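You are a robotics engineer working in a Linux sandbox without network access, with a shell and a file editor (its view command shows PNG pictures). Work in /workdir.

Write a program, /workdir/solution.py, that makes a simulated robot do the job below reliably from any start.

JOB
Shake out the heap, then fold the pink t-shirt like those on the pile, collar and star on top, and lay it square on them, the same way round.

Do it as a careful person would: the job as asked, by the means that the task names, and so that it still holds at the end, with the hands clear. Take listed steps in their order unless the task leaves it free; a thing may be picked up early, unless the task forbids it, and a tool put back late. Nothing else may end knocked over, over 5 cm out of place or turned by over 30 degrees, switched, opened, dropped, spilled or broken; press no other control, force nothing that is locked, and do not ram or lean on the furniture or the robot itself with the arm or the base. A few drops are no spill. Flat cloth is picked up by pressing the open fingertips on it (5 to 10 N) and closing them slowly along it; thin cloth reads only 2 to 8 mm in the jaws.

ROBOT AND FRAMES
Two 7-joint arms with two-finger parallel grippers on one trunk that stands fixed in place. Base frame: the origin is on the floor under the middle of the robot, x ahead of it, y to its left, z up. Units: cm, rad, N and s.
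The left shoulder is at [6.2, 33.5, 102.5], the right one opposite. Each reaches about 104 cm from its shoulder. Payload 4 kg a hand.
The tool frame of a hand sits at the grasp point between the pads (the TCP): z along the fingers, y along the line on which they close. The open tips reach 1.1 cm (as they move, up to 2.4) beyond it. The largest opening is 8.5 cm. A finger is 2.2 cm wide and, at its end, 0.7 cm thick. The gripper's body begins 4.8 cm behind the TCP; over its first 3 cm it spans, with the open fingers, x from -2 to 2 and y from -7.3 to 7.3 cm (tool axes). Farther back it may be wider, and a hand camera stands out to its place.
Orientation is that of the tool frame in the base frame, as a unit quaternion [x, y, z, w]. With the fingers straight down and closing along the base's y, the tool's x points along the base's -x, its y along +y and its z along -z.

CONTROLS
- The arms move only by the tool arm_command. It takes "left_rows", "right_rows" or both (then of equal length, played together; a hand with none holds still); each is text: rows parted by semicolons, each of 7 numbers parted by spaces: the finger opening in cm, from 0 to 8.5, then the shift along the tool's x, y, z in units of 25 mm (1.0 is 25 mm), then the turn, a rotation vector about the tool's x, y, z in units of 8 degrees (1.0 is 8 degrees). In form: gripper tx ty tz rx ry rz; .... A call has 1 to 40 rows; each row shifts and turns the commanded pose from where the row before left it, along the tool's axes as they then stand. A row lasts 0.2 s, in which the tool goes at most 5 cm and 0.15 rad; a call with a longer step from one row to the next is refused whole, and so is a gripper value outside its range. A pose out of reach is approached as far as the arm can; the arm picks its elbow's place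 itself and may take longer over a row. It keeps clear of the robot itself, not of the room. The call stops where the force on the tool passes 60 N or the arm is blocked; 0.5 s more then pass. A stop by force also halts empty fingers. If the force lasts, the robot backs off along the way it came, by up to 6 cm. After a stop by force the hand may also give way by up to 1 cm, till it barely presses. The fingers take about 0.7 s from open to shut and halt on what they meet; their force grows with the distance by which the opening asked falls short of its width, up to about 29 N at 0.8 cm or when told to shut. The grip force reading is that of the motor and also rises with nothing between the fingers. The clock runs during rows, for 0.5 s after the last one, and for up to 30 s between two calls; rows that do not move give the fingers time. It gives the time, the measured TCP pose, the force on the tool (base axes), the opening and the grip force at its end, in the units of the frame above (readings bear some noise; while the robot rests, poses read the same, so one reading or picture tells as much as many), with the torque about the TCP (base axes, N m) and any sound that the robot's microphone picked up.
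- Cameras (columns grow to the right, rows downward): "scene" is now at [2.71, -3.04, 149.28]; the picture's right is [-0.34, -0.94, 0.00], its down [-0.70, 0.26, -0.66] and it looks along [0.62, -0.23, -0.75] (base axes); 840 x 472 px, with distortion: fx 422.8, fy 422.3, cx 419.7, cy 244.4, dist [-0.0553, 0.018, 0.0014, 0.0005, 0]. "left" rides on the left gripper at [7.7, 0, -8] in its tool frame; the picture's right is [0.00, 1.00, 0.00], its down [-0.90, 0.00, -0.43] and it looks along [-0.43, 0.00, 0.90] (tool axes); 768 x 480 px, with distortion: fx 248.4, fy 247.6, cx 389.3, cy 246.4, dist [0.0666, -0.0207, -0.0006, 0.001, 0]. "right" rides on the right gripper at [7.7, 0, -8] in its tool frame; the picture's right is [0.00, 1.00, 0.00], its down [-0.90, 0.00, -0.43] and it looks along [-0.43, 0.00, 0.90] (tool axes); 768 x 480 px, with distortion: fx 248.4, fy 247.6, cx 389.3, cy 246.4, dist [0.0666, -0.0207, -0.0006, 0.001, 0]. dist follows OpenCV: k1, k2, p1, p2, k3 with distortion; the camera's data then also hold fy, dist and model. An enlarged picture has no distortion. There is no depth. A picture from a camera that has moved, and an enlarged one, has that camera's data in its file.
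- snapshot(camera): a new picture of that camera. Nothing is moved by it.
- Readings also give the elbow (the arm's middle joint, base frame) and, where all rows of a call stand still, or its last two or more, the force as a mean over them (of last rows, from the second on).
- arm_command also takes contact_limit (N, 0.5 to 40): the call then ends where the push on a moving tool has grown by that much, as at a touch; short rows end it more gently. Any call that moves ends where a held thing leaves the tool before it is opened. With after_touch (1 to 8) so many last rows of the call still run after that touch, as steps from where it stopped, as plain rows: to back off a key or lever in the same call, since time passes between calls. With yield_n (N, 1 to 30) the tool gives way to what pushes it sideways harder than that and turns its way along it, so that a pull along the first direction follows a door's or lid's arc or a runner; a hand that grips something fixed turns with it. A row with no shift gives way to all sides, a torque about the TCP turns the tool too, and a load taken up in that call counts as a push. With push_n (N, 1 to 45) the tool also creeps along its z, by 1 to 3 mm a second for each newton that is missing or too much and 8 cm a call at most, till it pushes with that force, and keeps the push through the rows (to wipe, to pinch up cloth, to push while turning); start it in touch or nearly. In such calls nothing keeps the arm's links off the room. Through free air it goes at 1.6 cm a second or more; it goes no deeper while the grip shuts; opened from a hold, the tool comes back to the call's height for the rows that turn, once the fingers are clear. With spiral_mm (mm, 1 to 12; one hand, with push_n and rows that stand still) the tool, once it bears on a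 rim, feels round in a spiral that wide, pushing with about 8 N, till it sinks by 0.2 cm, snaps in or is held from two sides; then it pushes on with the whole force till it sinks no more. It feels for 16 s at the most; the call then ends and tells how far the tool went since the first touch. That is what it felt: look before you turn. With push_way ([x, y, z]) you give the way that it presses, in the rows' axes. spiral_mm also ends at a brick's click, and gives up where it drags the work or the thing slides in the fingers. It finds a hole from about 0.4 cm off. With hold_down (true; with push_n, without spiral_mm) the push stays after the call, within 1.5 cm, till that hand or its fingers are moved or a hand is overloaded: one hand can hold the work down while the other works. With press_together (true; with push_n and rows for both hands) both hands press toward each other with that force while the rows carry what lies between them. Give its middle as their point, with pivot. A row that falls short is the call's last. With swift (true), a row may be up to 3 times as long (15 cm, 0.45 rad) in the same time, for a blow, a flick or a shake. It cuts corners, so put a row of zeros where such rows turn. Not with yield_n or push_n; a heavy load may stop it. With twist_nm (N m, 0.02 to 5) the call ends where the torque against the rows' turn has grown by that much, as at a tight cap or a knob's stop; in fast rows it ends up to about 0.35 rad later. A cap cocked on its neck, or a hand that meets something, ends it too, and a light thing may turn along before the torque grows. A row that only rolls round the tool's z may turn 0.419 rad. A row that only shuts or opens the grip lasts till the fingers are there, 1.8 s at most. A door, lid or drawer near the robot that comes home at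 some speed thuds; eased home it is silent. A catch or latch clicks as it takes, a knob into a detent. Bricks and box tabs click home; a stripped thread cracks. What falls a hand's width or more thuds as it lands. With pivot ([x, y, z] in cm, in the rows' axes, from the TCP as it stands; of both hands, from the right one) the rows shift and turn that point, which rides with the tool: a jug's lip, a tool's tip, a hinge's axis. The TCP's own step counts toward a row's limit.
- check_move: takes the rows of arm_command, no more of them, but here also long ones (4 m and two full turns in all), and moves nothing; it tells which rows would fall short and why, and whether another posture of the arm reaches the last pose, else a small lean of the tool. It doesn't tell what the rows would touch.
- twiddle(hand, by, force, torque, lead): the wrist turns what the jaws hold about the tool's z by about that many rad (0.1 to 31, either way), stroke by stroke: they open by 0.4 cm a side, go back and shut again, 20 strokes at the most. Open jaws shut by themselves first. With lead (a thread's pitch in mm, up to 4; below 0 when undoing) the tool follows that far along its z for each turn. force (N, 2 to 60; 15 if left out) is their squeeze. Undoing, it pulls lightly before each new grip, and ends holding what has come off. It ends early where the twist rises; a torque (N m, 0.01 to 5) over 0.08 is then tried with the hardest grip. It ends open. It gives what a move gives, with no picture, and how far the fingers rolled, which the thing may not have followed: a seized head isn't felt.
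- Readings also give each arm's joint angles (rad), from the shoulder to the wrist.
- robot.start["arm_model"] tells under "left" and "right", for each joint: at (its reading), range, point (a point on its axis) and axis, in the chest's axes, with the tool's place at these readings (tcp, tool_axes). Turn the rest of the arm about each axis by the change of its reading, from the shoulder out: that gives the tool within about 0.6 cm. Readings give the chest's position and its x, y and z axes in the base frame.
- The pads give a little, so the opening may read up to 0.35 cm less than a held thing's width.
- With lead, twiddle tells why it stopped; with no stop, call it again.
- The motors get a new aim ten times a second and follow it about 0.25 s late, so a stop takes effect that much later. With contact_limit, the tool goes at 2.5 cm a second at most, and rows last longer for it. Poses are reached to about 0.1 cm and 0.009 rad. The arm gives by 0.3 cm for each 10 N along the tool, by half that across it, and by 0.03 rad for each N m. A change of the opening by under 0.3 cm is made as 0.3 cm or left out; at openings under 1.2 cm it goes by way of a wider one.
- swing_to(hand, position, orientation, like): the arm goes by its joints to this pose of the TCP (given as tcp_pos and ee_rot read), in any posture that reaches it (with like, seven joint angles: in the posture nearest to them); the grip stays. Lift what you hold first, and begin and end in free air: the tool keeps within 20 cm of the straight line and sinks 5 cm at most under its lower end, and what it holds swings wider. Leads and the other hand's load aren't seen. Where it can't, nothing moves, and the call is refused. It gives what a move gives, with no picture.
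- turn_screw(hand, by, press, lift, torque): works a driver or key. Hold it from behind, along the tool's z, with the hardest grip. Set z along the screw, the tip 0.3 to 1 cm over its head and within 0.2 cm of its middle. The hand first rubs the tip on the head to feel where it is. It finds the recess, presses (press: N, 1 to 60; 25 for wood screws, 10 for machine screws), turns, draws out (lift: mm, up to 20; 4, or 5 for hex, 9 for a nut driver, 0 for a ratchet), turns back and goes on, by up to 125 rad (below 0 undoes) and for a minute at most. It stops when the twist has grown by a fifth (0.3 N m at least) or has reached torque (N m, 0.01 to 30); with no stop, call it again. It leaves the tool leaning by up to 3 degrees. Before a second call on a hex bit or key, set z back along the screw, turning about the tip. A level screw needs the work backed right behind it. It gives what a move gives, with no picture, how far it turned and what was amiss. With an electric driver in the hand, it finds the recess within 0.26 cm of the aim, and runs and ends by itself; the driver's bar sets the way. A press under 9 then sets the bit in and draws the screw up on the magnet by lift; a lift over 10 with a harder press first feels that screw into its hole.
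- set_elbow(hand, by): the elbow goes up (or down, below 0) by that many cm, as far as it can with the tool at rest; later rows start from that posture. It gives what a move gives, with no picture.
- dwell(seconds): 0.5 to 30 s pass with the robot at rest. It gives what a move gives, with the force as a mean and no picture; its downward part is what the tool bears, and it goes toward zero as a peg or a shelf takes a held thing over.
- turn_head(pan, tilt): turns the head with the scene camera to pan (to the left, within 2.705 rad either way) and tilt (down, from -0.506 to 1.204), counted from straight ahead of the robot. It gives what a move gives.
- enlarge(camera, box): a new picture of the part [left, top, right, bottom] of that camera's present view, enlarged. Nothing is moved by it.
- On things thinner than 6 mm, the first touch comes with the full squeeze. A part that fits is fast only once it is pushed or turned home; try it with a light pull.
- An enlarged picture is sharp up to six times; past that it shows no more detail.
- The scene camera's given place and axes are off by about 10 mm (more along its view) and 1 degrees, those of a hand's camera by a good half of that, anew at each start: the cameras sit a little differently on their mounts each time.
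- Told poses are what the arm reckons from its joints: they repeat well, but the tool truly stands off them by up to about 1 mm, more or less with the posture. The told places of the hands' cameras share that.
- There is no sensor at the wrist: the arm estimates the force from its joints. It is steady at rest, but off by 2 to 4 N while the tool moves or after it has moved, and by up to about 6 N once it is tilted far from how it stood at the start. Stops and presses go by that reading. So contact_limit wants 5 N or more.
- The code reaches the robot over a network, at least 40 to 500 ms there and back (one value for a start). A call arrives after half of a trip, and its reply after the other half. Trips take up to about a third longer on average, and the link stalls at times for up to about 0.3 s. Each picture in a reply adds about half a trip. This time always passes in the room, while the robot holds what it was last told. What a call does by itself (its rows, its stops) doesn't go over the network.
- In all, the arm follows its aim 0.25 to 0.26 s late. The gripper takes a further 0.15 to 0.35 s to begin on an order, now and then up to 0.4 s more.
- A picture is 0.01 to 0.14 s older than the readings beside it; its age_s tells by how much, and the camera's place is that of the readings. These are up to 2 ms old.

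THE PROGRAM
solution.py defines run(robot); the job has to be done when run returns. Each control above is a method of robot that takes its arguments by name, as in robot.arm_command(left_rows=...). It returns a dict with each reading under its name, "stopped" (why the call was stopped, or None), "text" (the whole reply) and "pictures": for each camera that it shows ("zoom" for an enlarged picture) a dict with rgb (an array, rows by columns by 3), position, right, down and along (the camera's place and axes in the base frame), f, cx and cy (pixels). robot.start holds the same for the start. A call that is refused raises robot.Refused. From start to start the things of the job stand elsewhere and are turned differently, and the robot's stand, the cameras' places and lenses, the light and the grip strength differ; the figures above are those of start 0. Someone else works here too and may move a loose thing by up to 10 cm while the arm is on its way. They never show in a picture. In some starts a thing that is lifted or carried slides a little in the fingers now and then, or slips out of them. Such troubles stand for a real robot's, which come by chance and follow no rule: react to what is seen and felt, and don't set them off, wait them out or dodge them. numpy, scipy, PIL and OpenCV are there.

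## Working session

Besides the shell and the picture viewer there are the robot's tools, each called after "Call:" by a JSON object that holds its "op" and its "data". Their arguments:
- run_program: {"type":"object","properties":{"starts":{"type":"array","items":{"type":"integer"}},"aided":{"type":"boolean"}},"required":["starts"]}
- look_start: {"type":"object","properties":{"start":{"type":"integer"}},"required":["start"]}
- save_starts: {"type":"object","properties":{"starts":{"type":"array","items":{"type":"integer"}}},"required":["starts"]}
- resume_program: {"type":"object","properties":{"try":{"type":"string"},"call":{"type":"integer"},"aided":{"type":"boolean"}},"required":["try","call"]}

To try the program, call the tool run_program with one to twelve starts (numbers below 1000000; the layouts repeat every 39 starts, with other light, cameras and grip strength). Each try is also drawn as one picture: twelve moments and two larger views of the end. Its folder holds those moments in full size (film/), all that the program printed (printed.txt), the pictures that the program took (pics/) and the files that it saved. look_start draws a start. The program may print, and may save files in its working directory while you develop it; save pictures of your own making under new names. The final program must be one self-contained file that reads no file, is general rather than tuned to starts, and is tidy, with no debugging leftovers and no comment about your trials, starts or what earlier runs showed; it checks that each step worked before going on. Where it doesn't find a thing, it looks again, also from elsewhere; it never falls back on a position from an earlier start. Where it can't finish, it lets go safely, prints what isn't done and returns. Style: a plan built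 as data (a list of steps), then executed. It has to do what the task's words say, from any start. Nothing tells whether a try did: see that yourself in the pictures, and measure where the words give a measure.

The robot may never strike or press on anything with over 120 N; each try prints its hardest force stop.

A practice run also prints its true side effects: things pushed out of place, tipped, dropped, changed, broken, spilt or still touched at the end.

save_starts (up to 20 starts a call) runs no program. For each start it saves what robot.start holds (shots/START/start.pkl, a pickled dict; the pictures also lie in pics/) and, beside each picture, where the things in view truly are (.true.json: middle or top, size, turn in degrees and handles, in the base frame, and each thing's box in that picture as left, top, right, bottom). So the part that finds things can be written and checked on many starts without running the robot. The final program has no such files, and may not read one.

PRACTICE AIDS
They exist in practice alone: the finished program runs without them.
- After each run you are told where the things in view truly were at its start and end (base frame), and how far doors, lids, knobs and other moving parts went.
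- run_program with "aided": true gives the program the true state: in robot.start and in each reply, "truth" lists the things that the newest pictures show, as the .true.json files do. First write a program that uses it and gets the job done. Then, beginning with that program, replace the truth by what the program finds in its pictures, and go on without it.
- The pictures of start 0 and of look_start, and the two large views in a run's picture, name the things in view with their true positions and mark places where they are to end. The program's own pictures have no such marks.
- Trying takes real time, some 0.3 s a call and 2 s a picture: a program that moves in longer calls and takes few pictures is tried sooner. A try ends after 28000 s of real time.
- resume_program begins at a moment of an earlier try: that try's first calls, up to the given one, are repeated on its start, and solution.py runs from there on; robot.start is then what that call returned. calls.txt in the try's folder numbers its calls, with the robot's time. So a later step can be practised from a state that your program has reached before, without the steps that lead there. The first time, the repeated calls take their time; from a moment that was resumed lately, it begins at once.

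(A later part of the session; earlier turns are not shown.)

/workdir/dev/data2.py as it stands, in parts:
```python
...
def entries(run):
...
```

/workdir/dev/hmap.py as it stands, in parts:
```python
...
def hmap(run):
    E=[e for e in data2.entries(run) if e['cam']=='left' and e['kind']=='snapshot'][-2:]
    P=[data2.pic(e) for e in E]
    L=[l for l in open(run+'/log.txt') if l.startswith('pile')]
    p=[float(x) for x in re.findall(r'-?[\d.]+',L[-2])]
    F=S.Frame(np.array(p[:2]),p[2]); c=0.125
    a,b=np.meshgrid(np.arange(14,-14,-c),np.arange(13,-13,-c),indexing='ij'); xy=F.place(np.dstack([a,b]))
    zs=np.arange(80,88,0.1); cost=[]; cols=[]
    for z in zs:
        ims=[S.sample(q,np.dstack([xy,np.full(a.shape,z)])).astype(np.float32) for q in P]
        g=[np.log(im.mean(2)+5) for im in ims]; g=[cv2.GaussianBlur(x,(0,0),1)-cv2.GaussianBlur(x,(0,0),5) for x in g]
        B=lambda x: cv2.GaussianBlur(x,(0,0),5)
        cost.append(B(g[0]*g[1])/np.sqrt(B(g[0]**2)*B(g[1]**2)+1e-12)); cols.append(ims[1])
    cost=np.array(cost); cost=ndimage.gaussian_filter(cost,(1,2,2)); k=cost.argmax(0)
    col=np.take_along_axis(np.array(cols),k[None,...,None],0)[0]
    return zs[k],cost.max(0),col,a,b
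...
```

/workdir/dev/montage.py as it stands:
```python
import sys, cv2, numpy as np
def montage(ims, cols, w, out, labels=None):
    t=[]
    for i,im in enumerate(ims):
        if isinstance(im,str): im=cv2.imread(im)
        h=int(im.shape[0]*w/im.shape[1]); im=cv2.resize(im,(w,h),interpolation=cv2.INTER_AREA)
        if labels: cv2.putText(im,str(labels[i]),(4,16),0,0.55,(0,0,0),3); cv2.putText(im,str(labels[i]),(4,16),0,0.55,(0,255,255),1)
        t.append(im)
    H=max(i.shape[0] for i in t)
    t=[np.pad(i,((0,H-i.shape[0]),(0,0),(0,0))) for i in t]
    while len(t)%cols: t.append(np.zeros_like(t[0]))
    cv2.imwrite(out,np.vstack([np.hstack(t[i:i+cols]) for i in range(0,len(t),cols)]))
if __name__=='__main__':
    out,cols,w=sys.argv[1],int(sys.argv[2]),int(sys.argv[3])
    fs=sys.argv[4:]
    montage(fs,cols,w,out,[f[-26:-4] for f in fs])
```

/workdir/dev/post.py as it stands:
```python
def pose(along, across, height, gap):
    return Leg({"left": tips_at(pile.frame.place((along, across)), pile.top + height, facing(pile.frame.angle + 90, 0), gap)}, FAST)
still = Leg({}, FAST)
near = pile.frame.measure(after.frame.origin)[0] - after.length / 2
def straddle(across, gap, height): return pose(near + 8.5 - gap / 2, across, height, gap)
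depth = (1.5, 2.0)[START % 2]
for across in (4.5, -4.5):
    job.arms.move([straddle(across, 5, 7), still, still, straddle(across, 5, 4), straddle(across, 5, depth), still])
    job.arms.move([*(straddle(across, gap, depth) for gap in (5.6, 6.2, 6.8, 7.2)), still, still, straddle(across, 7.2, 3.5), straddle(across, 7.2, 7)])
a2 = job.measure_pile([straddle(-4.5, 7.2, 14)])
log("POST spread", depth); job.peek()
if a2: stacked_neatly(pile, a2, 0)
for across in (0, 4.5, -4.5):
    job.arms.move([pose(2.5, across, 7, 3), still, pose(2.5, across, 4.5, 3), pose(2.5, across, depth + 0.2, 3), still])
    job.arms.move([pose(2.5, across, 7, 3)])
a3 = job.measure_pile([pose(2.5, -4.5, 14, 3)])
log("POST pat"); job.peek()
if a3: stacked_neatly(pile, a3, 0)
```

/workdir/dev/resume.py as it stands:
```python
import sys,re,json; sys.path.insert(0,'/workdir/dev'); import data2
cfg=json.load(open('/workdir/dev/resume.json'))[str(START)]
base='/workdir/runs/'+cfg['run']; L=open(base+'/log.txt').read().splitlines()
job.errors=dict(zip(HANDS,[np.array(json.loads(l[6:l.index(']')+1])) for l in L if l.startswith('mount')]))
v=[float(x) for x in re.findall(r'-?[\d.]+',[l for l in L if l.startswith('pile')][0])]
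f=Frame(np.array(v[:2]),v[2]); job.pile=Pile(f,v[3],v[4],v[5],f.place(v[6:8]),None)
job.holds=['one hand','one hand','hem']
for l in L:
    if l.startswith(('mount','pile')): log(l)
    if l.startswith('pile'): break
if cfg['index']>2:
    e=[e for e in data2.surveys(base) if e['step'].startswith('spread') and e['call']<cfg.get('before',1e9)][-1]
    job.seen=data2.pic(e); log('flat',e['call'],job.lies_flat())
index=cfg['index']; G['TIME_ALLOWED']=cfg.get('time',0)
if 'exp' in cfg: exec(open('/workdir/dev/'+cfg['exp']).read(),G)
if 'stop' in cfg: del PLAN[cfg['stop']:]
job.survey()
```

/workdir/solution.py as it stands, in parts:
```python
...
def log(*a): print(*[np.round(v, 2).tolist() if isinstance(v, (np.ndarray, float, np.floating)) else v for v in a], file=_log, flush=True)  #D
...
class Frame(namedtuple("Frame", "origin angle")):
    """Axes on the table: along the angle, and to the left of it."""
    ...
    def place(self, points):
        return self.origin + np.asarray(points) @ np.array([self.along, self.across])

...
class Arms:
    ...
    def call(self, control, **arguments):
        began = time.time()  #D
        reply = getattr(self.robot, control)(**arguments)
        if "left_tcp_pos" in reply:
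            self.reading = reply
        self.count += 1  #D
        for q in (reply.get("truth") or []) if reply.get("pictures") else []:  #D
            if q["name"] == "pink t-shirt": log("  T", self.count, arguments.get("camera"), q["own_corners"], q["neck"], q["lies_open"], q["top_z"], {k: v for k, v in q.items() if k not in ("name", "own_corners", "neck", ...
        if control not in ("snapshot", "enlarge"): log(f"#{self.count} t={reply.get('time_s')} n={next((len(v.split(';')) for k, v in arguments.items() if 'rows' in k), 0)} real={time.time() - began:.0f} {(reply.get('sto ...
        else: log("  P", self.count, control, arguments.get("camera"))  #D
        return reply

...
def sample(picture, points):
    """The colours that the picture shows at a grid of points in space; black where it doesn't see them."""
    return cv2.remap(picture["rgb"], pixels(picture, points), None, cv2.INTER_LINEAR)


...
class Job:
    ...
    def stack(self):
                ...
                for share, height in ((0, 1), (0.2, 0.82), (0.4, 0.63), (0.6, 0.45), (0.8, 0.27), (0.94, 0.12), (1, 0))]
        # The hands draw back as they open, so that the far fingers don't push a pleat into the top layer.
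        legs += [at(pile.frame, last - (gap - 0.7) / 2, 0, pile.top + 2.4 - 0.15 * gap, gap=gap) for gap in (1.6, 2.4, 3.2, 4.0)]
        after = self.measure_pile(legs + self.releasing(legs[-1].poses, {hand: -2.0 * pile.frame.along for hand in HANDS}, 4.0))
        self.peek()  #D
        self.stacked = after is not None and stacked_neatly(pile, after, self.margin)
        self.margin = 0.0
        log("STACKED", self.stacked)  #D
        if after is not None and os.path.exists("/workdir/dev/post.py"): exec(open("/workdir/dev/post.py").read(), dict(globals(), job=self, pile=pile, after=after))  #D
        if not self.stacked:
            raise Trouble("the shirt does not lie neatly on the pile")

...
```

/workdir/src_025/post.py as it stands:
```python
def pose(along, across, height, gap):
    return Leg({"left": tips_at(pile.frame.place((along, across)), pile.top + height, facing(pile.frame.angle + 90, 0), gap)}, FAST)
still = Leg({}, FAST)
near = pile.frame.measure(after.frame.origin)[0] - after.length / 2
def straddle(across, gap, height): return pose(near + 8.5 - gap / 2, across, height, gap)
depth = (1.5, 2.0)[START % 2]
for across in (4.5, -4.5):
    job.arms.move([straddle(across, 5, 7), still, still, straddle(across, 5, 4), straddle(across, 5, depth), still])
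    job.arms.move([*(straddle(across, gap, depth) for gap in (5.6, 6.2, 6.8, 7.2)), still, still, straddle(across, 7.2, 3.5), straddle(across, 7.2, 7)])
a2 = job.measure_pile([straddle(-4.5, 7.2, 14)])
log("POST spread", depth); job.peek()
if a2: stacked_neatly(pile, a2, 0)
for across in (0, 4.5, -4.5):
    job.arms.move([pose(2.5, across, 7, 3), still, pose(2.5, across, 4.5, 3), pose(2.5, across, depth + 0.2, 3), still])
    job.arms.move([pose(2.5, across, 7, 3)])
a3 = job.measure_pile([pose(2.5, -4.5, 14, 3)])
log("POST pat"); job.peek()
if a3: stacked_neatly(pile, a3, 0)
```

```bash
cd /workdir; cat > dev/hmap3.py <<'E'
import sys,cv2,glob,re,numpy as np
sys.path.insert(0,'/workdir/dev'); import data2
import solution as S
from scipy import ndimage
def hmap(run,back):
    E=[e for e in data2.entries(run) if e['cam']=='left' and e['kind']=='snapshot']; E=E[len(E)-2-2*back:len(E)-2*back]
    P=[data2.pic(e) for e in E]
    L=[l for l in open(run+'/log.txt') if l.startswith('pile')]
    p=[float(x) for x in re.findall(r'-?[\d.]+',L[-4])]
    F=S.Frame(np.array(p[:2]),p[2]); c=0.125
    a,b=np.meshgrid(np.arange(14,-14,-c),np.arange(12,-12,-c),indexing='ij'); xy=F.place(np.dstack([a,b]))
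    zs=np.arange(80,88,0.1); cost=[]; cols=[]
    for z in zs:
        ims=[S.sample(q,np.dstack([xy,np.full(a.shape,z)])).astype(np.float32) for q in P]
        g=[np.log(im.mean(2)+5) for im in ims]; g=[cv2.GaussianBlur(x,(0,0),1)-cv2.GaussianBlur(x,(0,0),5) for x in g]
        B=lambda x: cv2.GaussianBlur(x,(0,0),5)
        cost.append(B(g[0]*g[1])/np.sqrt(B(g[0]**2)*B(g[1]**2)+1e-12)); cols.append(ims[1])
    cost=np.array(cost); cost=ndimage.gaussian_filter(cost,(1,2,2)); k=cost.argmax(0)
    col=S.sample(P[1],np.dstack([xy,np.full(a.shape,83.2)]))
    return zs[k],cost.max(0),col,a,b
rows=[]
for run in sorted(glob.glob('/workdir/runs/025*'),key=lambda r:int(r.split('start')[-1])):
    row=[]; t=''
    for back in (2,1,0):
        h,q,col,a,b=hmap(run,back); h=h-81.2
        inner=(abs(a)<9)&(abs(b)<7.5)&(q>0.4)
        t+=f' | {np.percentile(h[inner],[5,50,95,99]).round(1)} sd {h[inner].std():.2f}'
        im=cv2.applyColorMap(np.uint8(np.clip(h/5,0,1)*255),cv2.COLORMAP_TURBO); im[q<0.35]=0
        im=np.hstack([np.uint8(col)[...,::-1],im]); cv2.putText(im,run.split('start')[-1],(4,22),0,.8,(255,255,255),2); row.append(im)
    print(run.split('start')[-1],t); rows.append(np.hstack(row))
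cv2.imwrite('/workdir/view/hmapA.png',np.vstack(rows[:6])); cv2.imwrite('/workdir/view/hmapB.png',np.vstack(rows[6:]))
E
cd dev; python hmap3.py
```

```text
95  | [1.7 2.2 3.2 3.4] sd 0.44 | [1.6 2.3 3.1 3.3] sd 0.44 | [1.4 2.1 2.8 3.1] sd 0.43
96  | [1.7 3.1 3.6 3.8] sd 0.62 | [1.6 2.8 3.5 3.7] sd 0.59 | [1.4 2.6 3.1 3.2] sd 0.58
97  | [1.5 2.4 3.  3.1] sd 0.42 | [1.3 2.1 2.7 2.8] sd 0.50 | [1.3 2.  2.6 2.6] sd 0.44
98  | [1.7 2.7 3.5 3.7] sd 0.55 | [1.5 2.4 3.3 3.5] sd 0.56 | [1.3 2.2 2.8 3. ] sd 0.46
99  | [1.5 2.7 3.4 3.6] sd 0.57 | [1.2 2.6 3.3 3.4] sd 0.61 | [1.  2.2 2.7 2.9] sd 0.54
100  | [1.8 2.9 3.6 3.7] sd 0.63 | [1.5 2.6 3.5 3.7] sd 0.66 | [1.2 2.3 2.9 3. ] sd 0.52
101  | [1.7 3.3 3.8 3.9] sd 0.59 | [1.4 2.9 3.6 3.8] sd 0.63 | [1.3 2.8 3.1 3.3] sd 0.55
102  | [1.3 3.  4.1 4.3] sd 0.81 | [1.4 2.7 3.6 3.7] sd 0.69 | [1.3 2.5 3.1 3.3] sd 0.66
103  | [1.5 2.5 3.  3.1] sd 0.46 | [1.5 2.2 2.9 3.1] sd 0.47 | [1.2 2.  2.5 2.6] sd 0.40
104  | [1.8 3.  3.5 3.6] sd 0.49 | [1.6 2.7 3.3 3.5] sd 0.53 | [1.6 2.7 3.2 3.3] sd 0.49
105  | [1.6 2.7 3.6 3.7] sd 0.64 | [1.4 2.5 3.4 3.5] sd 0.62 | [1.2 2.4 3.  3.1] sd 0.54
106  | [1.9 2.9 3.5 3.6] sd 0.48 | [1.9 2.7 3.4 3.5] sd 0.46 | [1.8 2.6 3.  3.1] sd 0.41
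```

View /workdir/view/hmapA.png

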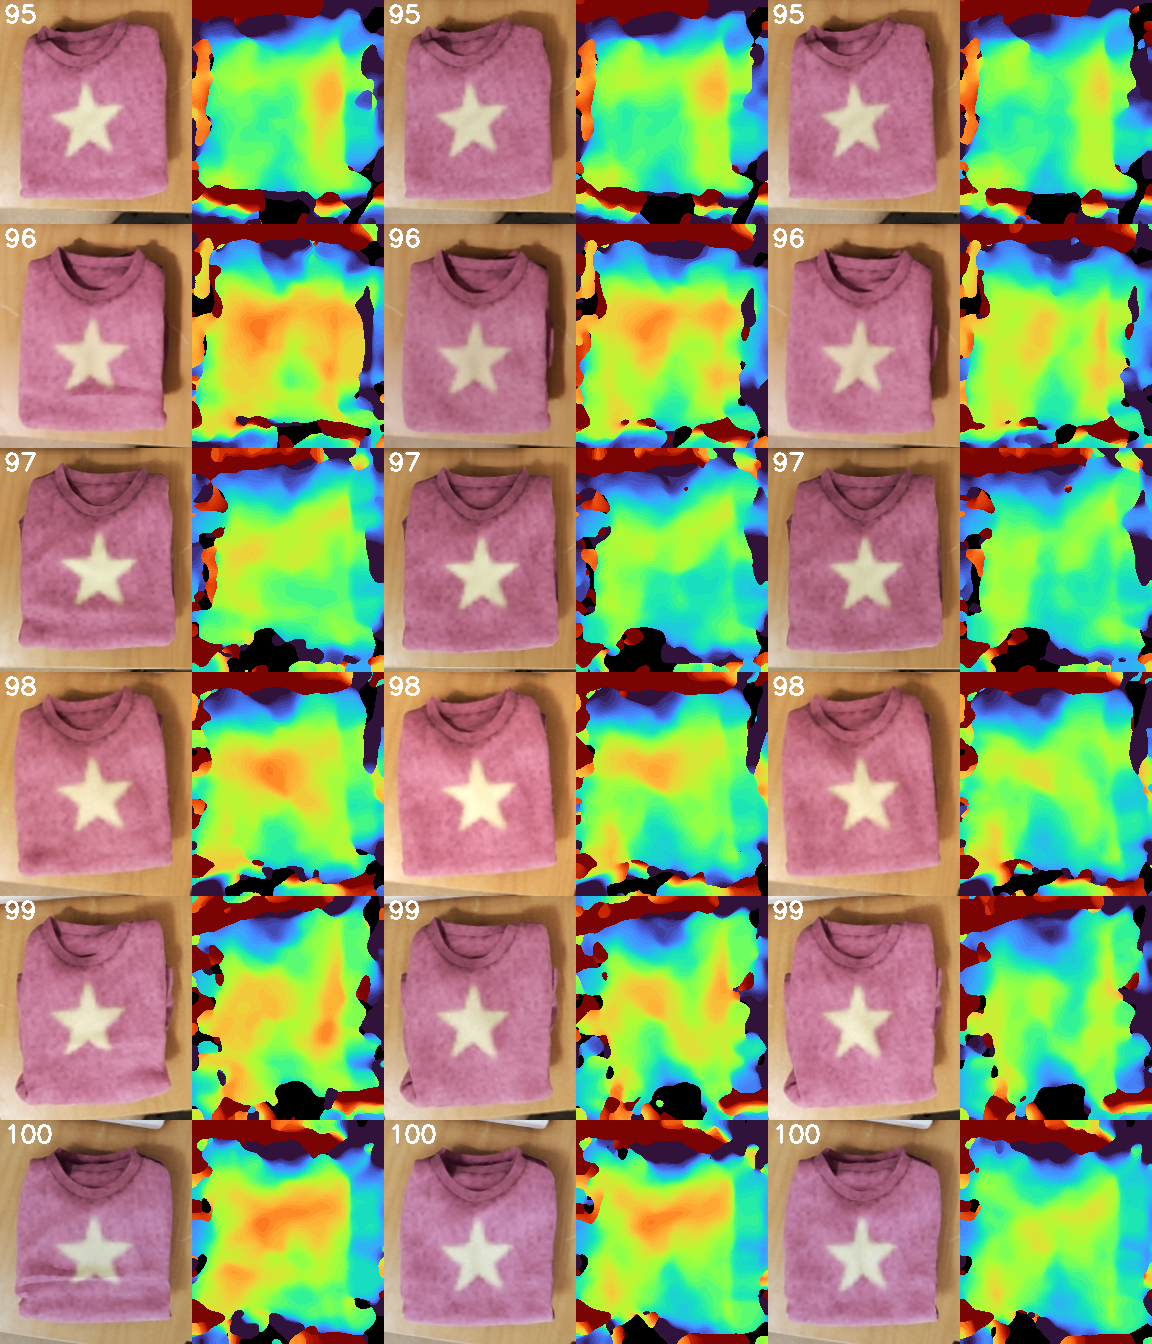

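View /workdir/view/hmapB.png

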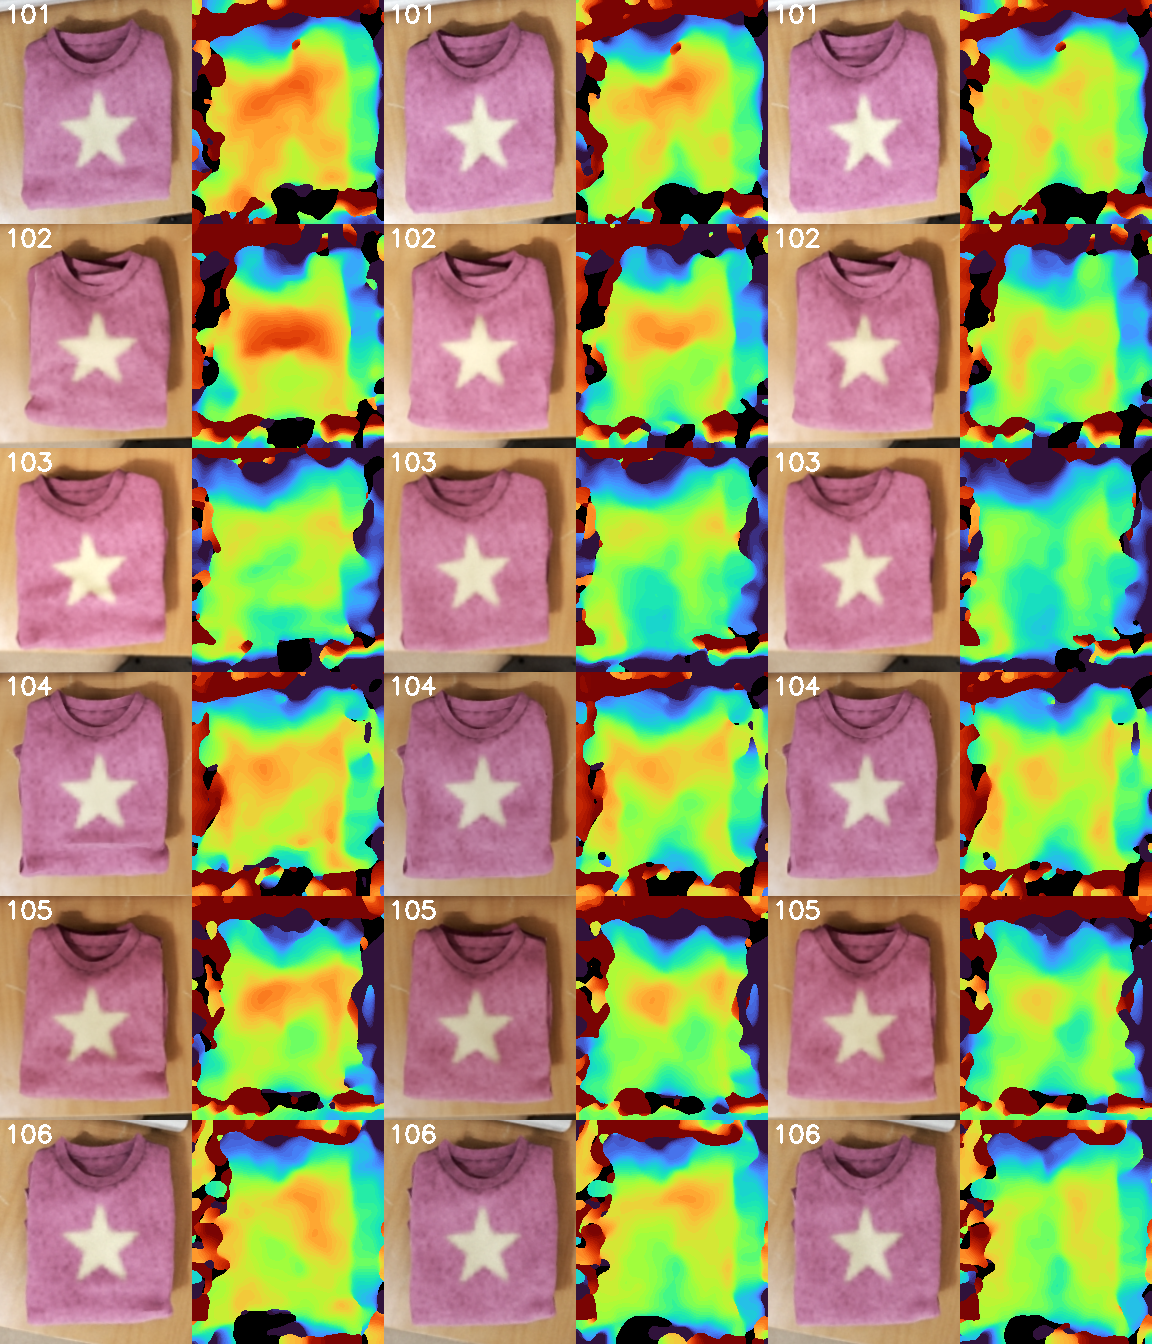

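```bash
cd /workdir; cat > dev/c_turn.py <<'E'
import glob,re,numpy as np
rows=[]
for run in sorted(glob.glob('/workdir/runs/02[345]_*'),key=lambda r:int(r.split('start')[-1])):
    L=open(run+'/log.txt').read().splitlines(); b=p=None; ed={}; got=False
    for l in L:
        n=[float(x) for x in re.findall(r'-?\d+\.?\d*',l)]
        if l.startswith('BUNDLE'): b=n; got=False
        if l.startswith('STEP lay it'): pp=None
        if l.startswith('pile') and b and not got and pp is None: pp=n
        if l.startswith('FLAT?'): fl=n
        if l.startswith('NEAT') and not got:
            got=True; rows.append([int(run.split('start')[-1]),*b[:5],b[6],*pp[:3],*n])
            b=None
R=np.array(rows); np.set_printoptions(linewidth=200,suppress=True,precision=2)
names='start b_along b_across b_angle b_len b_wid b_end px py pyaw rise edges dl dw sticks star_al star_ac c_al c_ac turn'.split()
print(' '.join(f'{n:>8}' for n in names))
for r in R: print(' '.join(f'{v:8.2f}' for v in r))
print(' '.join(f'{v:8.2f}' for v in R.mean(0))); print(' '.join(f'{v:8.2f}' for v in R.std(0)))
C=np.corrcoef(R.T)
for t in ('turn','c_ac','c_al','star_ac','dl','dw'):
    i=names.index(t); print(t,{n:round(C[i,j],2) for j,n in enumerate(names) if abs(C[i,j])>0.3 and j!=i})
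np.save('/tmp/R.npy',R)
E
python dev/c_turn.py; cat dev/v_miss.py
```

```text
   start  b_along b_across  b_angle    b_len    b_wid    b_end       px       py     pyaw     rise    edges       dl       dw   sticks  star_al  star_ac     c_al     c_ac     turn
   71.00    12.46     0.27     3.60    -1.70    -0.40    22.80    67.24    29.24     9.76     3.70     0.93    -0.30    -0.10     0.41     1.69    -0.05    -0.67     0.48     0.70
   72.00    12.23    -0.28     1.32    -1.90    -0.30    22.40    66.96    32.51    -2.96     3.71     0.99     0.00     0.40     0.32     0.36     0.62    -0.47     0.44     1.90
   73.00    12.37    -0.32     1.34    -1.30     0.40    22.80    66.50    32.63     8.99     3.11     1.61     0.60     1.20     0.27     1.01    -0.06    -0.18     0.33     3.58
   74.00    12.26    -0.07     3.05    -1.60     0.10    22.50    67.13    26.55     6.23     4.04     0.88    -0.30    -0.10     0.32     0.46     0.39    -0.37     0.66     0.85
   75.00    12.43    -0.29    -1.28    -1.90     0.30    22.50    66.74    35.27    -7.60     3.62     1.30    -0.20     0.30     0.26     0.11    -1.10    -0.66     0.33     3.19
   76.00    12.28    -0.46     1.66    -1.90    -1.00    22.50    66.03    34.95     0.88     3.15     1.38     0.00     1.20     0.57     2.04    -0.31    -0.04     0.71     0.40
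   77.00    12.02    -0.55     0.57    -1.40     0.00    22.20    65.80    25.85    -5.08     3.36     0.71    -0.50     0.00     0.22     0.33     1.50    -0.46     0.48     0.05
   78.00    11.37    -0.00    -0.54    -0.70     0.10    22.00    64.85    36.54     2.51     3.65     1.31    -0.30     1.30     1.01     2.53     0.01    -0.19     0.13     2.90
   79.00    12.39    -0.37     1.63    -1.80     0.20    22.50    65.90    32.24    -3.85     3.69     0.95    -0.10    -0.90     0.27     1.20    -0.75    -0.20     0.45    -0.27
   80.00    12.29    -0.61     0.55    -1.50     0.50    22.60    67.37    27.73     2.94     3.41     1.34    -0.30     0.90     0.19     0.41     0.10    -0.63     0.33     3.05
   81.00    11.80    -0.55    -0.43    -1.80    -0.30    22.00    64.55    29.75     1.04     3.79     0.59    -0.10    -0.60     0.41     1.40    -0.72    -0.44     0.02    -0.67
   82.00    12.59    -0.57     2.33    -1.70     0.80    22.60    67.74    32.36     4.07     3.13     0.86     1.10     0.80     0.17     1.58     0.59    -0.20     0.41     0.25
   83.00    12.71    -0.37    -1.91    -1.60     0.30    23.00    67.13    39.01     0.40     3.86     0.82     0.20     1.10     0.02     1.99    -0.01     0.55     0.13     0.73
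   84.00    12.33    -0.39     0.62    -1.50    -1.10    22.60    66.12    25.28    -1.46     3.38     0.55    -0.50    -0.50     0.32     0.69     0.19    -0.29     0.22    -0.07
   85.00    12.65     0.06     1.32    -1.50    -1.20    23.00    66.03    29.82     1.48     3.98     1.10     0.20    -0.60     0.43     0.80     0.14    -0.63    -0.02    -2.48
   86.00    12.01    -1.01    -0.08    -1.40     0.20    22.30    66.14    35.36    -1.81     3.48     1.05    -0.50    -0.50     0.35     1.35    -0.03    -0.48     0.09    -2.00
   87.00    12.42    -0.55     0.20    -1.50    -0.80    22.80    67.06    35.66    -0.34     3.61     1.05     0.80     0.00     0.11     1.09    -0.61    -0.23    -0.10    -2.68
   88.00    12.41     0.24    -3.06    -1.40     0.80    22.90    66.27    37.82     2.80     3.61     1.72     0.70     1.30     0.21     1.89     0.29     0.26    -0.19     4.71
   89.00    12.48    -0.19     0.38    -2.00    -1.20    22.60    66.53    27.08    -2.68     4.00     1.18     0.10    -0.90     0.30     1.19     0.98    -0.41     0.27     2.34
   90.00    12.01    -0.44    -0.89    -1.00    -1.50    22.50    66.66    28.47     7.75     3.49     1.12    -0.20    -0.50     0.34    -0.53    -0.17    -0.73    -0.19    -1.84
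   91.00    12.28     0.01     0.46    -1.80    -1.50    22.40    66.14    23.43     5.52     3.54     1.07     0.60     0.50     0.36     1.84     1.57     0.12     0.40     2.20
   92.00    12.43    -0.58    -0.06    -1.60    -0.30    22.70    66.84    32.09     3.88     3.46     0.97     0.90     0.00     0.50     1.04     0.75    -0.28     0.37     1.51
   93.00    12.00    -0.41    -2.17    -1.90    -0.80    21.80    67.03    24.61     6.89     3.52     0.78    -0.70    -0.40     0.46     1.00     0.12    -0.40     0.17     0.22
   94.00    12.82     0.43     0.47    -1.70    -1.80    23.50    66.94    23.32   -11.19     3.84     1.26     0.20    -1.30     0.19     2.06     1.61     0.02    -0.20    -1.97
   95.00    12.33     0.04     0.16    -1.40    -1.10    22.50    65.27    27.93     1.43     3.24     0.62     0.30     0.00     0.36     1.44     0.88    -0.04     0.36     1.33
   96.00    12.38    -0.62     0.50    -1.30    -0.40    22.70    65.95    33.64     3.64     3.51     1.10     0.40    -0.40     0.38     0.19     0.55    -0.72     0.48    -1.15
   97.00    12.32    -0.79    -1.81    -1.30    -0.20    22.80    66.49    29.02     0.45     3.30     0.59     0.60     1.00     0.30     1.07    -0.43     0.04    -0.04    -0.25
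   98.00    12.22    -0.08     0.53    -1.50     0.30    22.60    66.01    30.71     5.82     3.39     1.80     0.40     0.80     0.22     1.15    -0.12    -0.06     0.66     3.99
   99.00    12.13    -0.19     0.31    -1.20    -0.20    22.40    66.55    31.70    -5.55     3.72     1.26     1.10     0.10     0.60     0.95     0.96    -0.66     0.35     0.32
  100.00    12.49    -0.71    -0.75    -1.60     0.20    23.00    67.01    29.46     8.55     3.77     1.07    -0.90     0.80     0.15     0.03     0.16    -0.48     0.27    -0.84
  101.00    12.44    -0.73    -1.87    -2.00     0.30    22.70    66.69    35.73    -8.23     3.92     0.98    -0.20    -0.10     0.41     0.45    -0.42    -0.53    -0.07     2.13
  102.00    12.53    -0.15     0.17    -1.30    -0.90    23.00    65.98    26.02    -2.01     3.49     1.99     0.80     1.20     0.09     1.85     0.28    -0.08    -0.68    -3.74
  102.00    12.14     0.15    -2.18    -1.40    -1.30    22.40    66.01    26.04    -2.16     4.50     1.04    -0.50    -1.40     0.40     1.05    -0.32    -0.64    -0.33    -0.08
  103.00    12.16    -0.78     1.84    -1.20    -0.20    22.50    64.45    28.61     1.32     3.16     1.20     0.30     0.50     0.26     1.08     0.69    -0.21     0.67     1.51
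  104.00    12.28    -0.35     1.90    -1.50    -0.30    22.70    66.72    27.24    -0.26     3.56     0.64     0.60     0.10     0.45     1.31    -0.46    -0.24     0.33     0.63
  105.00    12.10    -0.89     0.62    -1.80    -0.30    22.30    66.48    35.91    -1.60     3.41     1.25    -0.40    -0.60     0.47     0.42     0.51    -0.84     0.09    -1.33
  106.00    12.58    -0.36    -2.09    -1.40     0.00    22.90    66.72    31.88    10.79     3.25     0.71     1.10     0.10     0.18     1.06    -0.71     0.04    -0.46     0.70
   88.86    12.30    -0.34     0.17    -1.54    -0.34    22.59    66.38    30.58     1.09     3.58     1.07     0.14     0.13     0.33     1.07     0.18    -0.31     0.20     0.54
   10.48     0.26     0.34     1.51     0.28     0.67     0.32     0.73     4.14     5.10     0.29     0.34     0.53     0.74     0.17     0.66     0.65     0.31     0.32     1.94
turn {'b_wid': np.float64(0.47), 'dw': np.float64(0.43), 'c_ac': np.float64(0.41)}
c_ac {'start': np.float64(-0.41), 'b_angle': np.float64(0.61), 'b_end': np.float64(-0.31), 'turn': np.float64(0.41)}
c_al {'b_end': np.float64(0.34), 'dl': np.float64(0.45), 'dw': np.float64(0.49), 'sticks': np.float64(-0.31), 'star_al': np.float64(0.68)}
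star_ac {'b_wid': np.float64(-0.31), 'py': np.float64(-0.41)}
dl {'b_along': np.float64(0.37), 'b_end': np.float64(0.39), 'rise': np.float64(-0.33), 'dw': np.float64(0.32), 'star_al': np.float64(0.33), 'c_al': np.float64(0.45)}
dw {'b_wid': np.float64(0.52), 'py': np.float64(0.36), 'pyaw': np.float64(0.33), 'rise': np.float64(-0.49), 'edges': np.float64(0.39), 'dl': np.float64(0.32), 'c_al': np.float64(0.49), 'turn': np.float64(0.43)}
import sys,cv2,glob,numpy as np
sys.path.insert(0,'/workdir/dev'); import data2
from montage import montage
ims=[];lab=[]
for run in sorted(sum((glob.glob('/workdir/runs/'+a+'*') for a in sys.argv[1:]),[])):
    S=data2.surveys(run); E=data2.entries(run)
    for i,e in enumerate(S[:-1]):
        seg=[a for x in E if e['call']<=x['call']<S[i+1]['call'] for a in x['after']]
        if any(a.startswith('TROUBLE') and 'back to' not in a for a in seg):
            print(run[-11:],*[a[:200] for a in seg if a.startswith(('STEP','PINCH','#','TROUBLE'))][:6],sep='\n   ')
            for x in (e,S[i+1]): ims.append(data2.marked(x,s=8)); lab.append(run[-2:]+' '+str(x['call']))
montage(ims,4,450,'/workdir/view/miss.png',lab)
```

```bash
cd /workdir/dev; python v_miss.py 025 2>&1 | cut -c1-220 | head -80
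```

```text
25_start100
   STEP fold the right side in 202.8
   PINCH {'right': ([61.0, -24.1], [-0.0, 0.03, -1.0], 0)}
   #70 t=208.1 n=14 real=42  l:[49.61, 35.38, 111.63] g8.5 F[1.9, -1.5, 0.4] q[1.152, 0.6] r:[61.31, -25.06, 79.78] g0.0 F[-1.0, -2.7, 9.6] q[0.89, -0.288]
   TROUBLE a hand has no cloth in it
   #72 t=212.9 n=12 real=34  l:[57.71, -3.69, 116.34] g8.5 F[0.6, -1.1, 0.3] q[1.339, -0.417] r:[49.67, -45.18, 111.69] g8.5 F[-1.6, 0.1, 0.8] q[1.201, 0.773]
25_start101
   STEP fold the left side in 317.7
   PINCH {'left': ([61.7, 12.4], [0.0, -0.03, -1.0], 0)}
   #112 t=321.1 n=13 real=15  l:[62.01, 13.19, 79.65] g0.0 F[2.2, 1.3, 8.5] q[0.948, -0.365] r:[49.49, -45.35, 111.57] g8.53 F[0.2, -0.2, -2.0] q[1.211, 0.843]
   TROUBLE a hand has no cloth in it
   #114 t=324.6 n=11 real=16  l:[57.9, -3.62, 116.24] g8.48 F[0.8, -0.8, 0.8] q[1.353, -0.476] r:[49.5, -45.34, 111.57] g8.53 F[-0.5, -0.7, -1.5] q[1.211, 0.843]
25_start102
   STEP lay it on the pile 205.3
   #81 t=207.5 n=3 real=3  l:[62.64, 12.26, 108.62] g8.53 F[-0.6, 0.0, 0.4] q[1.33, -0.253] r:[49.82, -45.33, 111.42] g8.53 F[0.7, -1.2, 1.6] q[1.218, 0.85]
   #83 t=209.1 n=3 real=3  l:[62.62, 26.32, 108.76] g8.53 F[-0.2, -1.8, -1.0] q[1.262, 0.028] r:[49.82, -45.3, 111.44] g8.53 F[-0.6, -1.8, 1.1] q[1.218, 0.85]
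   PINCH {'left': ([64.7, -2.3], [0.06, -0.53, -0.85], 96), 'right': ([66.0, -14.2], [-0.02, 0.21, -0.98], -84)}
   #85 t=214.7 n=17 real=64  l:[64.94, -0.83, 80.35] g0.8 F[3.2, -1.8, 9.2] q[0.991, -1.297] r:[66.52, -14.95, 80.45] g0.85 F[4.1, -0.2, 13.0] q[1.171, -1.25]
   #86 t=220.7 n=23 real=120  l:[74.37, 33.21, 103.83] g0.72 F[-1.5, -2.7, -0.2] q[1.429, -0.815] r:[72.66, 19.06, 103.28] g0.75 F[-0.1, 0.4, 0.9] q[0.904, -2.107]
25_start102
   STEP fold the left side in 478.3
   PINCH {'left': ([57.4, 9.4], [0.0, -0.03, -1.0], 3)}
   #203 t=481.9 n=13 real=19  l:[57.55, 9.75, 79.78] g0.0 F[0.6, 3.2, 11.2] q[0.873, -0.449] r:[49.64, -45.24, 111.51] g8.53 F[-1.9, -1.8, -0.2] q[1.197, 0.607]
   TROUBLE a hand has no cloth in it
   #205 t=485.0 n=11 real=18  l:[57.62, -3.83, 116.39] g8.53 F[0.0, -1.0, 2.0] q[1.351, -0.457] r:[49.65, -45.24, 111.5] g8.53 F[-1.1, -2.6, 0.6] q[1.197, 0.607]
25_start104
   STEP turn the left corner in 169.3
   PINCH {'left': ([87.4, 7.2], [0.46, -0.1, -0.88], -8)}
   #60 t=173.4 n=14 real=29  l:[86.4, 8.52, 79.74] g0.0 F[0.4, -0.1, 5.9] q[0.782, -0.141] r:[49.54, -45.34, 111.57] g8.51 F[-1.5, 1.3, -1.7] q[1.227, 0.899]
   TROUBLE a hand has no cloth in it
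   #62 t=177.9 n=12 real=27  l:[57.82, -3.57, 116.26] g8.51 F[-0.1, -0.6, 0.4] q[1.349, -0.379] r:[49.56, -45.34, 111.57] g8.51 F[-1.1, 0.6, -1.2] q[1.227, 0.899]
25_start105
   STEP fold the left side in 222.5
   PINCH {'left': ([60.0, 14.2], [0.0, -0.03, -1.0], 1)}
   #79 t=227.7 n=13 real=32  l:[60.01, 14.93, 79.78] g0.0 F[0.4, 3.2, 9.1] q[0.901, -0.248] r:[49.68, -45.45, 111.72] g8.51 F[0.5, 0.5, -0.5] q[1.225, 0.846]
   TROUBLE a hand has no cloth in it
   #81 t=231.8 n=11 real=30  l:[57.62, -3.56, 116.38] g8.51 F[1.5, 0.7, 1.8] q[1.346, -0.414] r:[49.65, -45.37, 111.71] g8.51 F[1.1, 0.3, 0.5] q[1.225, 0.845]
25_start106
   STEP fold the right side in 183.2
   PINCH {'right': ([59.1, -19.9], [-0.0, 0.03, -1.0], 2)}
   #63 t=187.8 n=14 real=37  l:[49.54, 35.3, 111.54] g8.51 F[-0.7, 0.1, 1.6] q[1.15, 0.597] r:[59.48, -20.69, 79.71] g0.0 F[0.6, -4.1, 10.9] q[0.859, -0.305]
   TROUBLE a hand has no cloth in it
   #65 t=192.8 n=12 real=31  l:[57.94, -3.51, 116.31] g8.51 F[-0.9, -0.1, -1.3] q[1.339, -0.372] r:[49.58, -45.33, 111.5] g8.48 F[1.1, -0.6, -0.4] q[1.21, 0.801]
25_start106
   STEP fold the left side in 208.1
   PINCH {'left': ([59.0, 10.3], [0.0, -0.03, -1.0], 2)}
   #77 t=211.9 n=13 real=41  l:[59.42, 11.23, 79.84] g0.0 F[-0.8, 3.6, 11.3] q[0.92, -0.274] r:[49.55, -45.36, 111.48] g8.51 F[0.7, -1.1, 0.8] q[1.208, 0.815]
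   TROUBLE a hand has no cloth in it
   #79 t=215.2 n=11 real=35  l:[57.81, -3.56, 116.24] g8.51 F[1.1, -0.1, 0.8] q[1.339, -0.374] r:[49.57, -45.36, 111.46] g8.51 F[1.2, -0.7, 1.4] q[1.208, 0.815]
025_start99
   STEP spread it face down 141.2
   PINCH {'left': ([52.2, -21.9], [-0.04, -0.5, -0.87], 85), 'right': ([78.6, -25.6], [0.21, -0.27, -0.94], -53)}
   #50 t=145.1 n=15 real=6  l:[52.35, -20.5, 89.4] g4.05 F[-0.3, 2.8, 0.3] q[1.016, -1.721] r:[75.93, -27.05, 91.28] g4.01 F[0.7, -0.6, -1.0] q[1.255, -0.693]
   TROUBLE an arm stopped on its way, or the cloth slipped
   #52 t=146.8 n=7 real=2  l:[52.32, -20.5, 92.02] g4.05 F[-0.1, 2.0, 1.5] q[1.065, -1.765] r:[75.93, -27.06, 91.28] g4.01 F[0.1, -0.7, -0.8] q[1.253, -0.691]
   TROUBLE an arm stopped on its way, or the cloth slipped
025_start99
   STEP turn the left corner in 279.8
   PINCH {'left': ([87.6, 9.7], [0.43, -0.1, -0.9], -8)}
   #94 t=284.4 n=14 real=27  l:[86.81, 10.7, 79.79] g0.0 F[1.5, 0.4, 4.9] q[0.846, -0.161] r:[49.63, -45.35, 111.57] g8.51 F[-0.5, 0.4, 1.2] q[1.211, 0.826]
   TROUBLE a hand has no cloth in it
   #96 t=289.4 n=12 real=30  l:[57.74, -3.73, 116.37] g8.51 F[0.9, -0.9, -1.6] q[1.346, -0.449] r:[49.67, -45.32, 111.56] g8.51 F[-0.1, 0.5, 0.2] q[1.21, 0.826]
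```

View /workdir/view/miss.png

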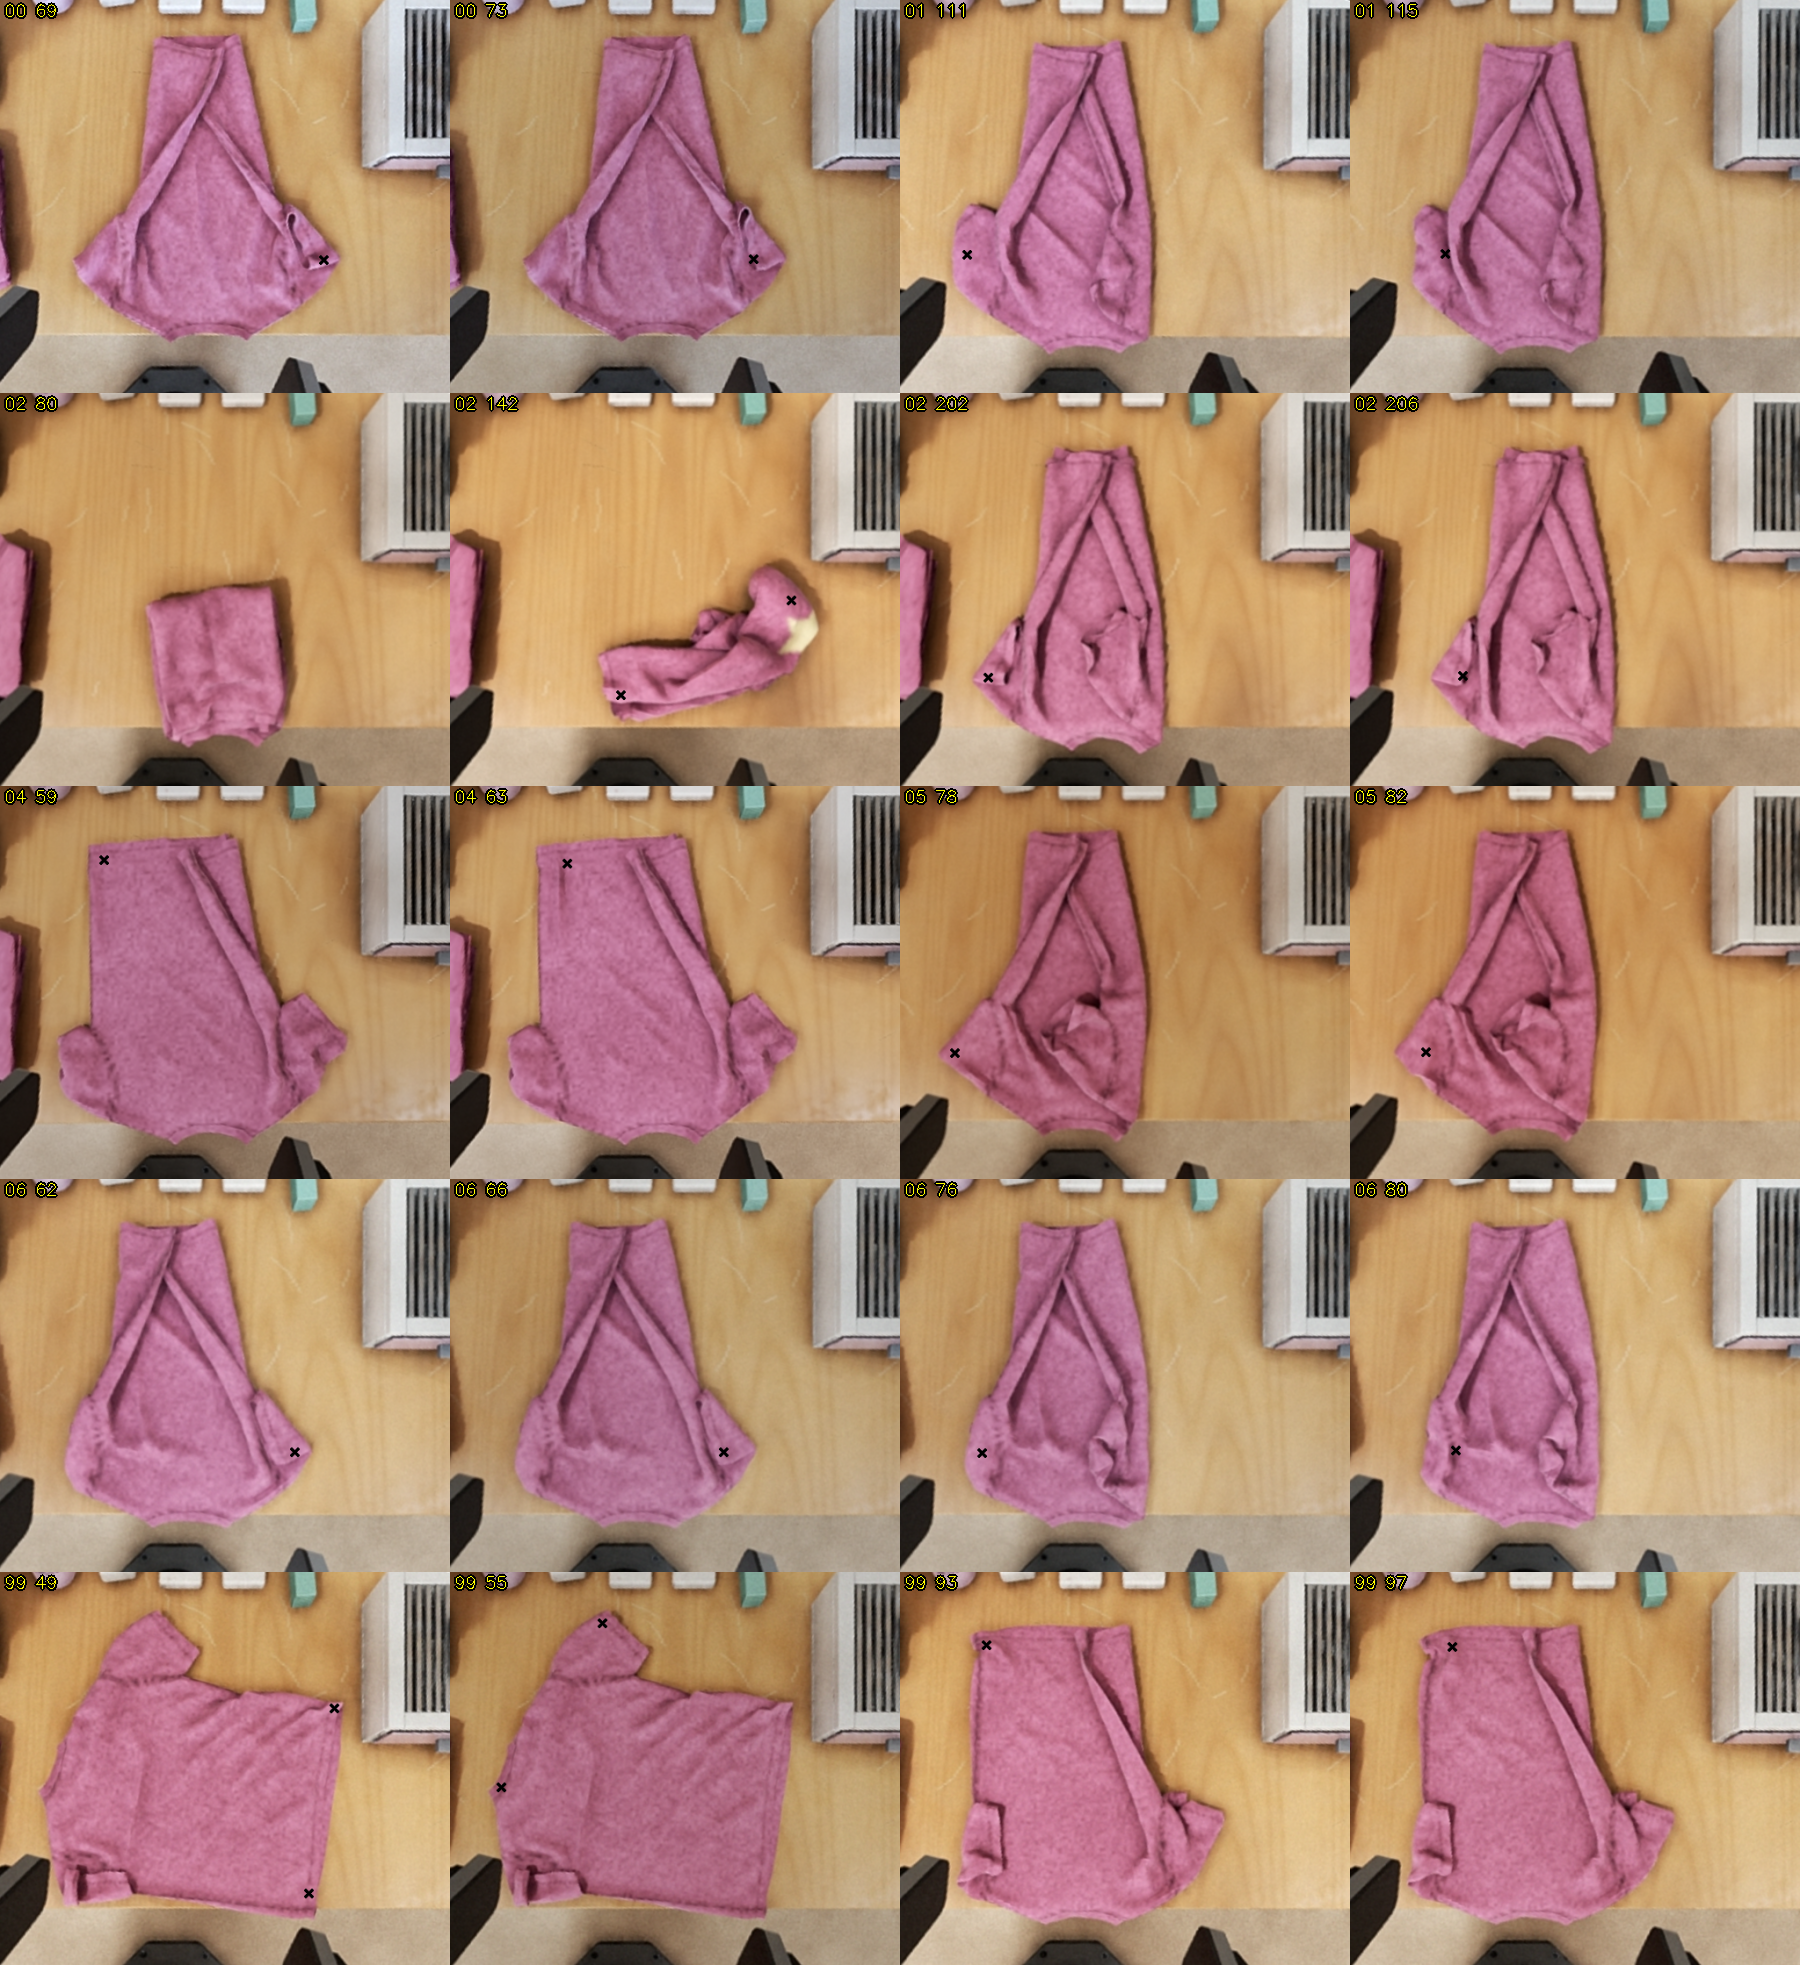

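```bash
cd /workdir; grep -n -A14 "STEP spread it face down 141.2" runs/025_start99/log.txt | cut -c1-330; sed -n '48,56p' runs/025_start99/calls.txt | cut -c1-400
```

```text
90:STEP spread it face down 141.2
91-SHOWS 1 [(0.48, -98), (0.48, -98), (1.63, 171)]
92-hem 0 8.33
93-SHOWS 3 [(1.14, -101), (1.14, -101), (1.5, -101)]
94-HEM True [(0.0, 'hem')]
95-PINCH {'left': ([52.2, -21.9], [-0.04, -0.5, -0.87], 85), 'right': ([78.6, -25.6], [0.21, -0.27, -0.94], -53)}
96-#50 t=145.1 n=15 real=6  l:[52.35, -20.5, 89.4] g4.05 F[-0.3, 2.8, 0.3] q[1.016, -1.721] r:[75.93, -27.05, 91.28] g4.01 F[0.7, -0.6, -1.0] q[1.255, -0.693]
97-   MISSED 12.12 {'left': [52.3, -20.8, 79.6], 'right': [78.1, -24.9, 79.6]} ['right hand out of reach, approached as far as the arm can: row 5 (row 5: the arm would meet the other arm; short by 3.2 cm and 0.105 rad)']
98-   TWIST 0.09
99-TROUBLE an arm stopped on its way, or the cloth slipped
100-  P 51 enlarge scene
101-#52 t=146.8 n=7 real=2  l:[52.32, -20.5, 92.02] g4.05 F[-0.1, 2.0, 1.5] q[1.065, -1.765] r:[75.93, -27.06, 91.28] g4.01 F[0.1, -0.7, -0.8] q[1.253, -0.691]
102-   MISSED 37.67 {'left': [57.6, -3.9, 116.4], 'right': [49.7, -45.1, 111.3]} ['left hand out of reach, approached as far as the arm can: row 1 (row 1: the arm would meet the other arm; short by 0.9 cm and 0.0 rad)']
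103-   TWIST 1.93
104-TROUBLE an arm stopped on its way, or the cloth slipped
48 141.2 s arm_command
49 141.5 s snapshot
50 145.1 s arm_command
51 145.5 s enlarge
52 146.8 s arm_command
53 147.2 s enlarge
54 150.3 s arm_command
55 150.6 s snapshot
56 156.8 s arm_command
```

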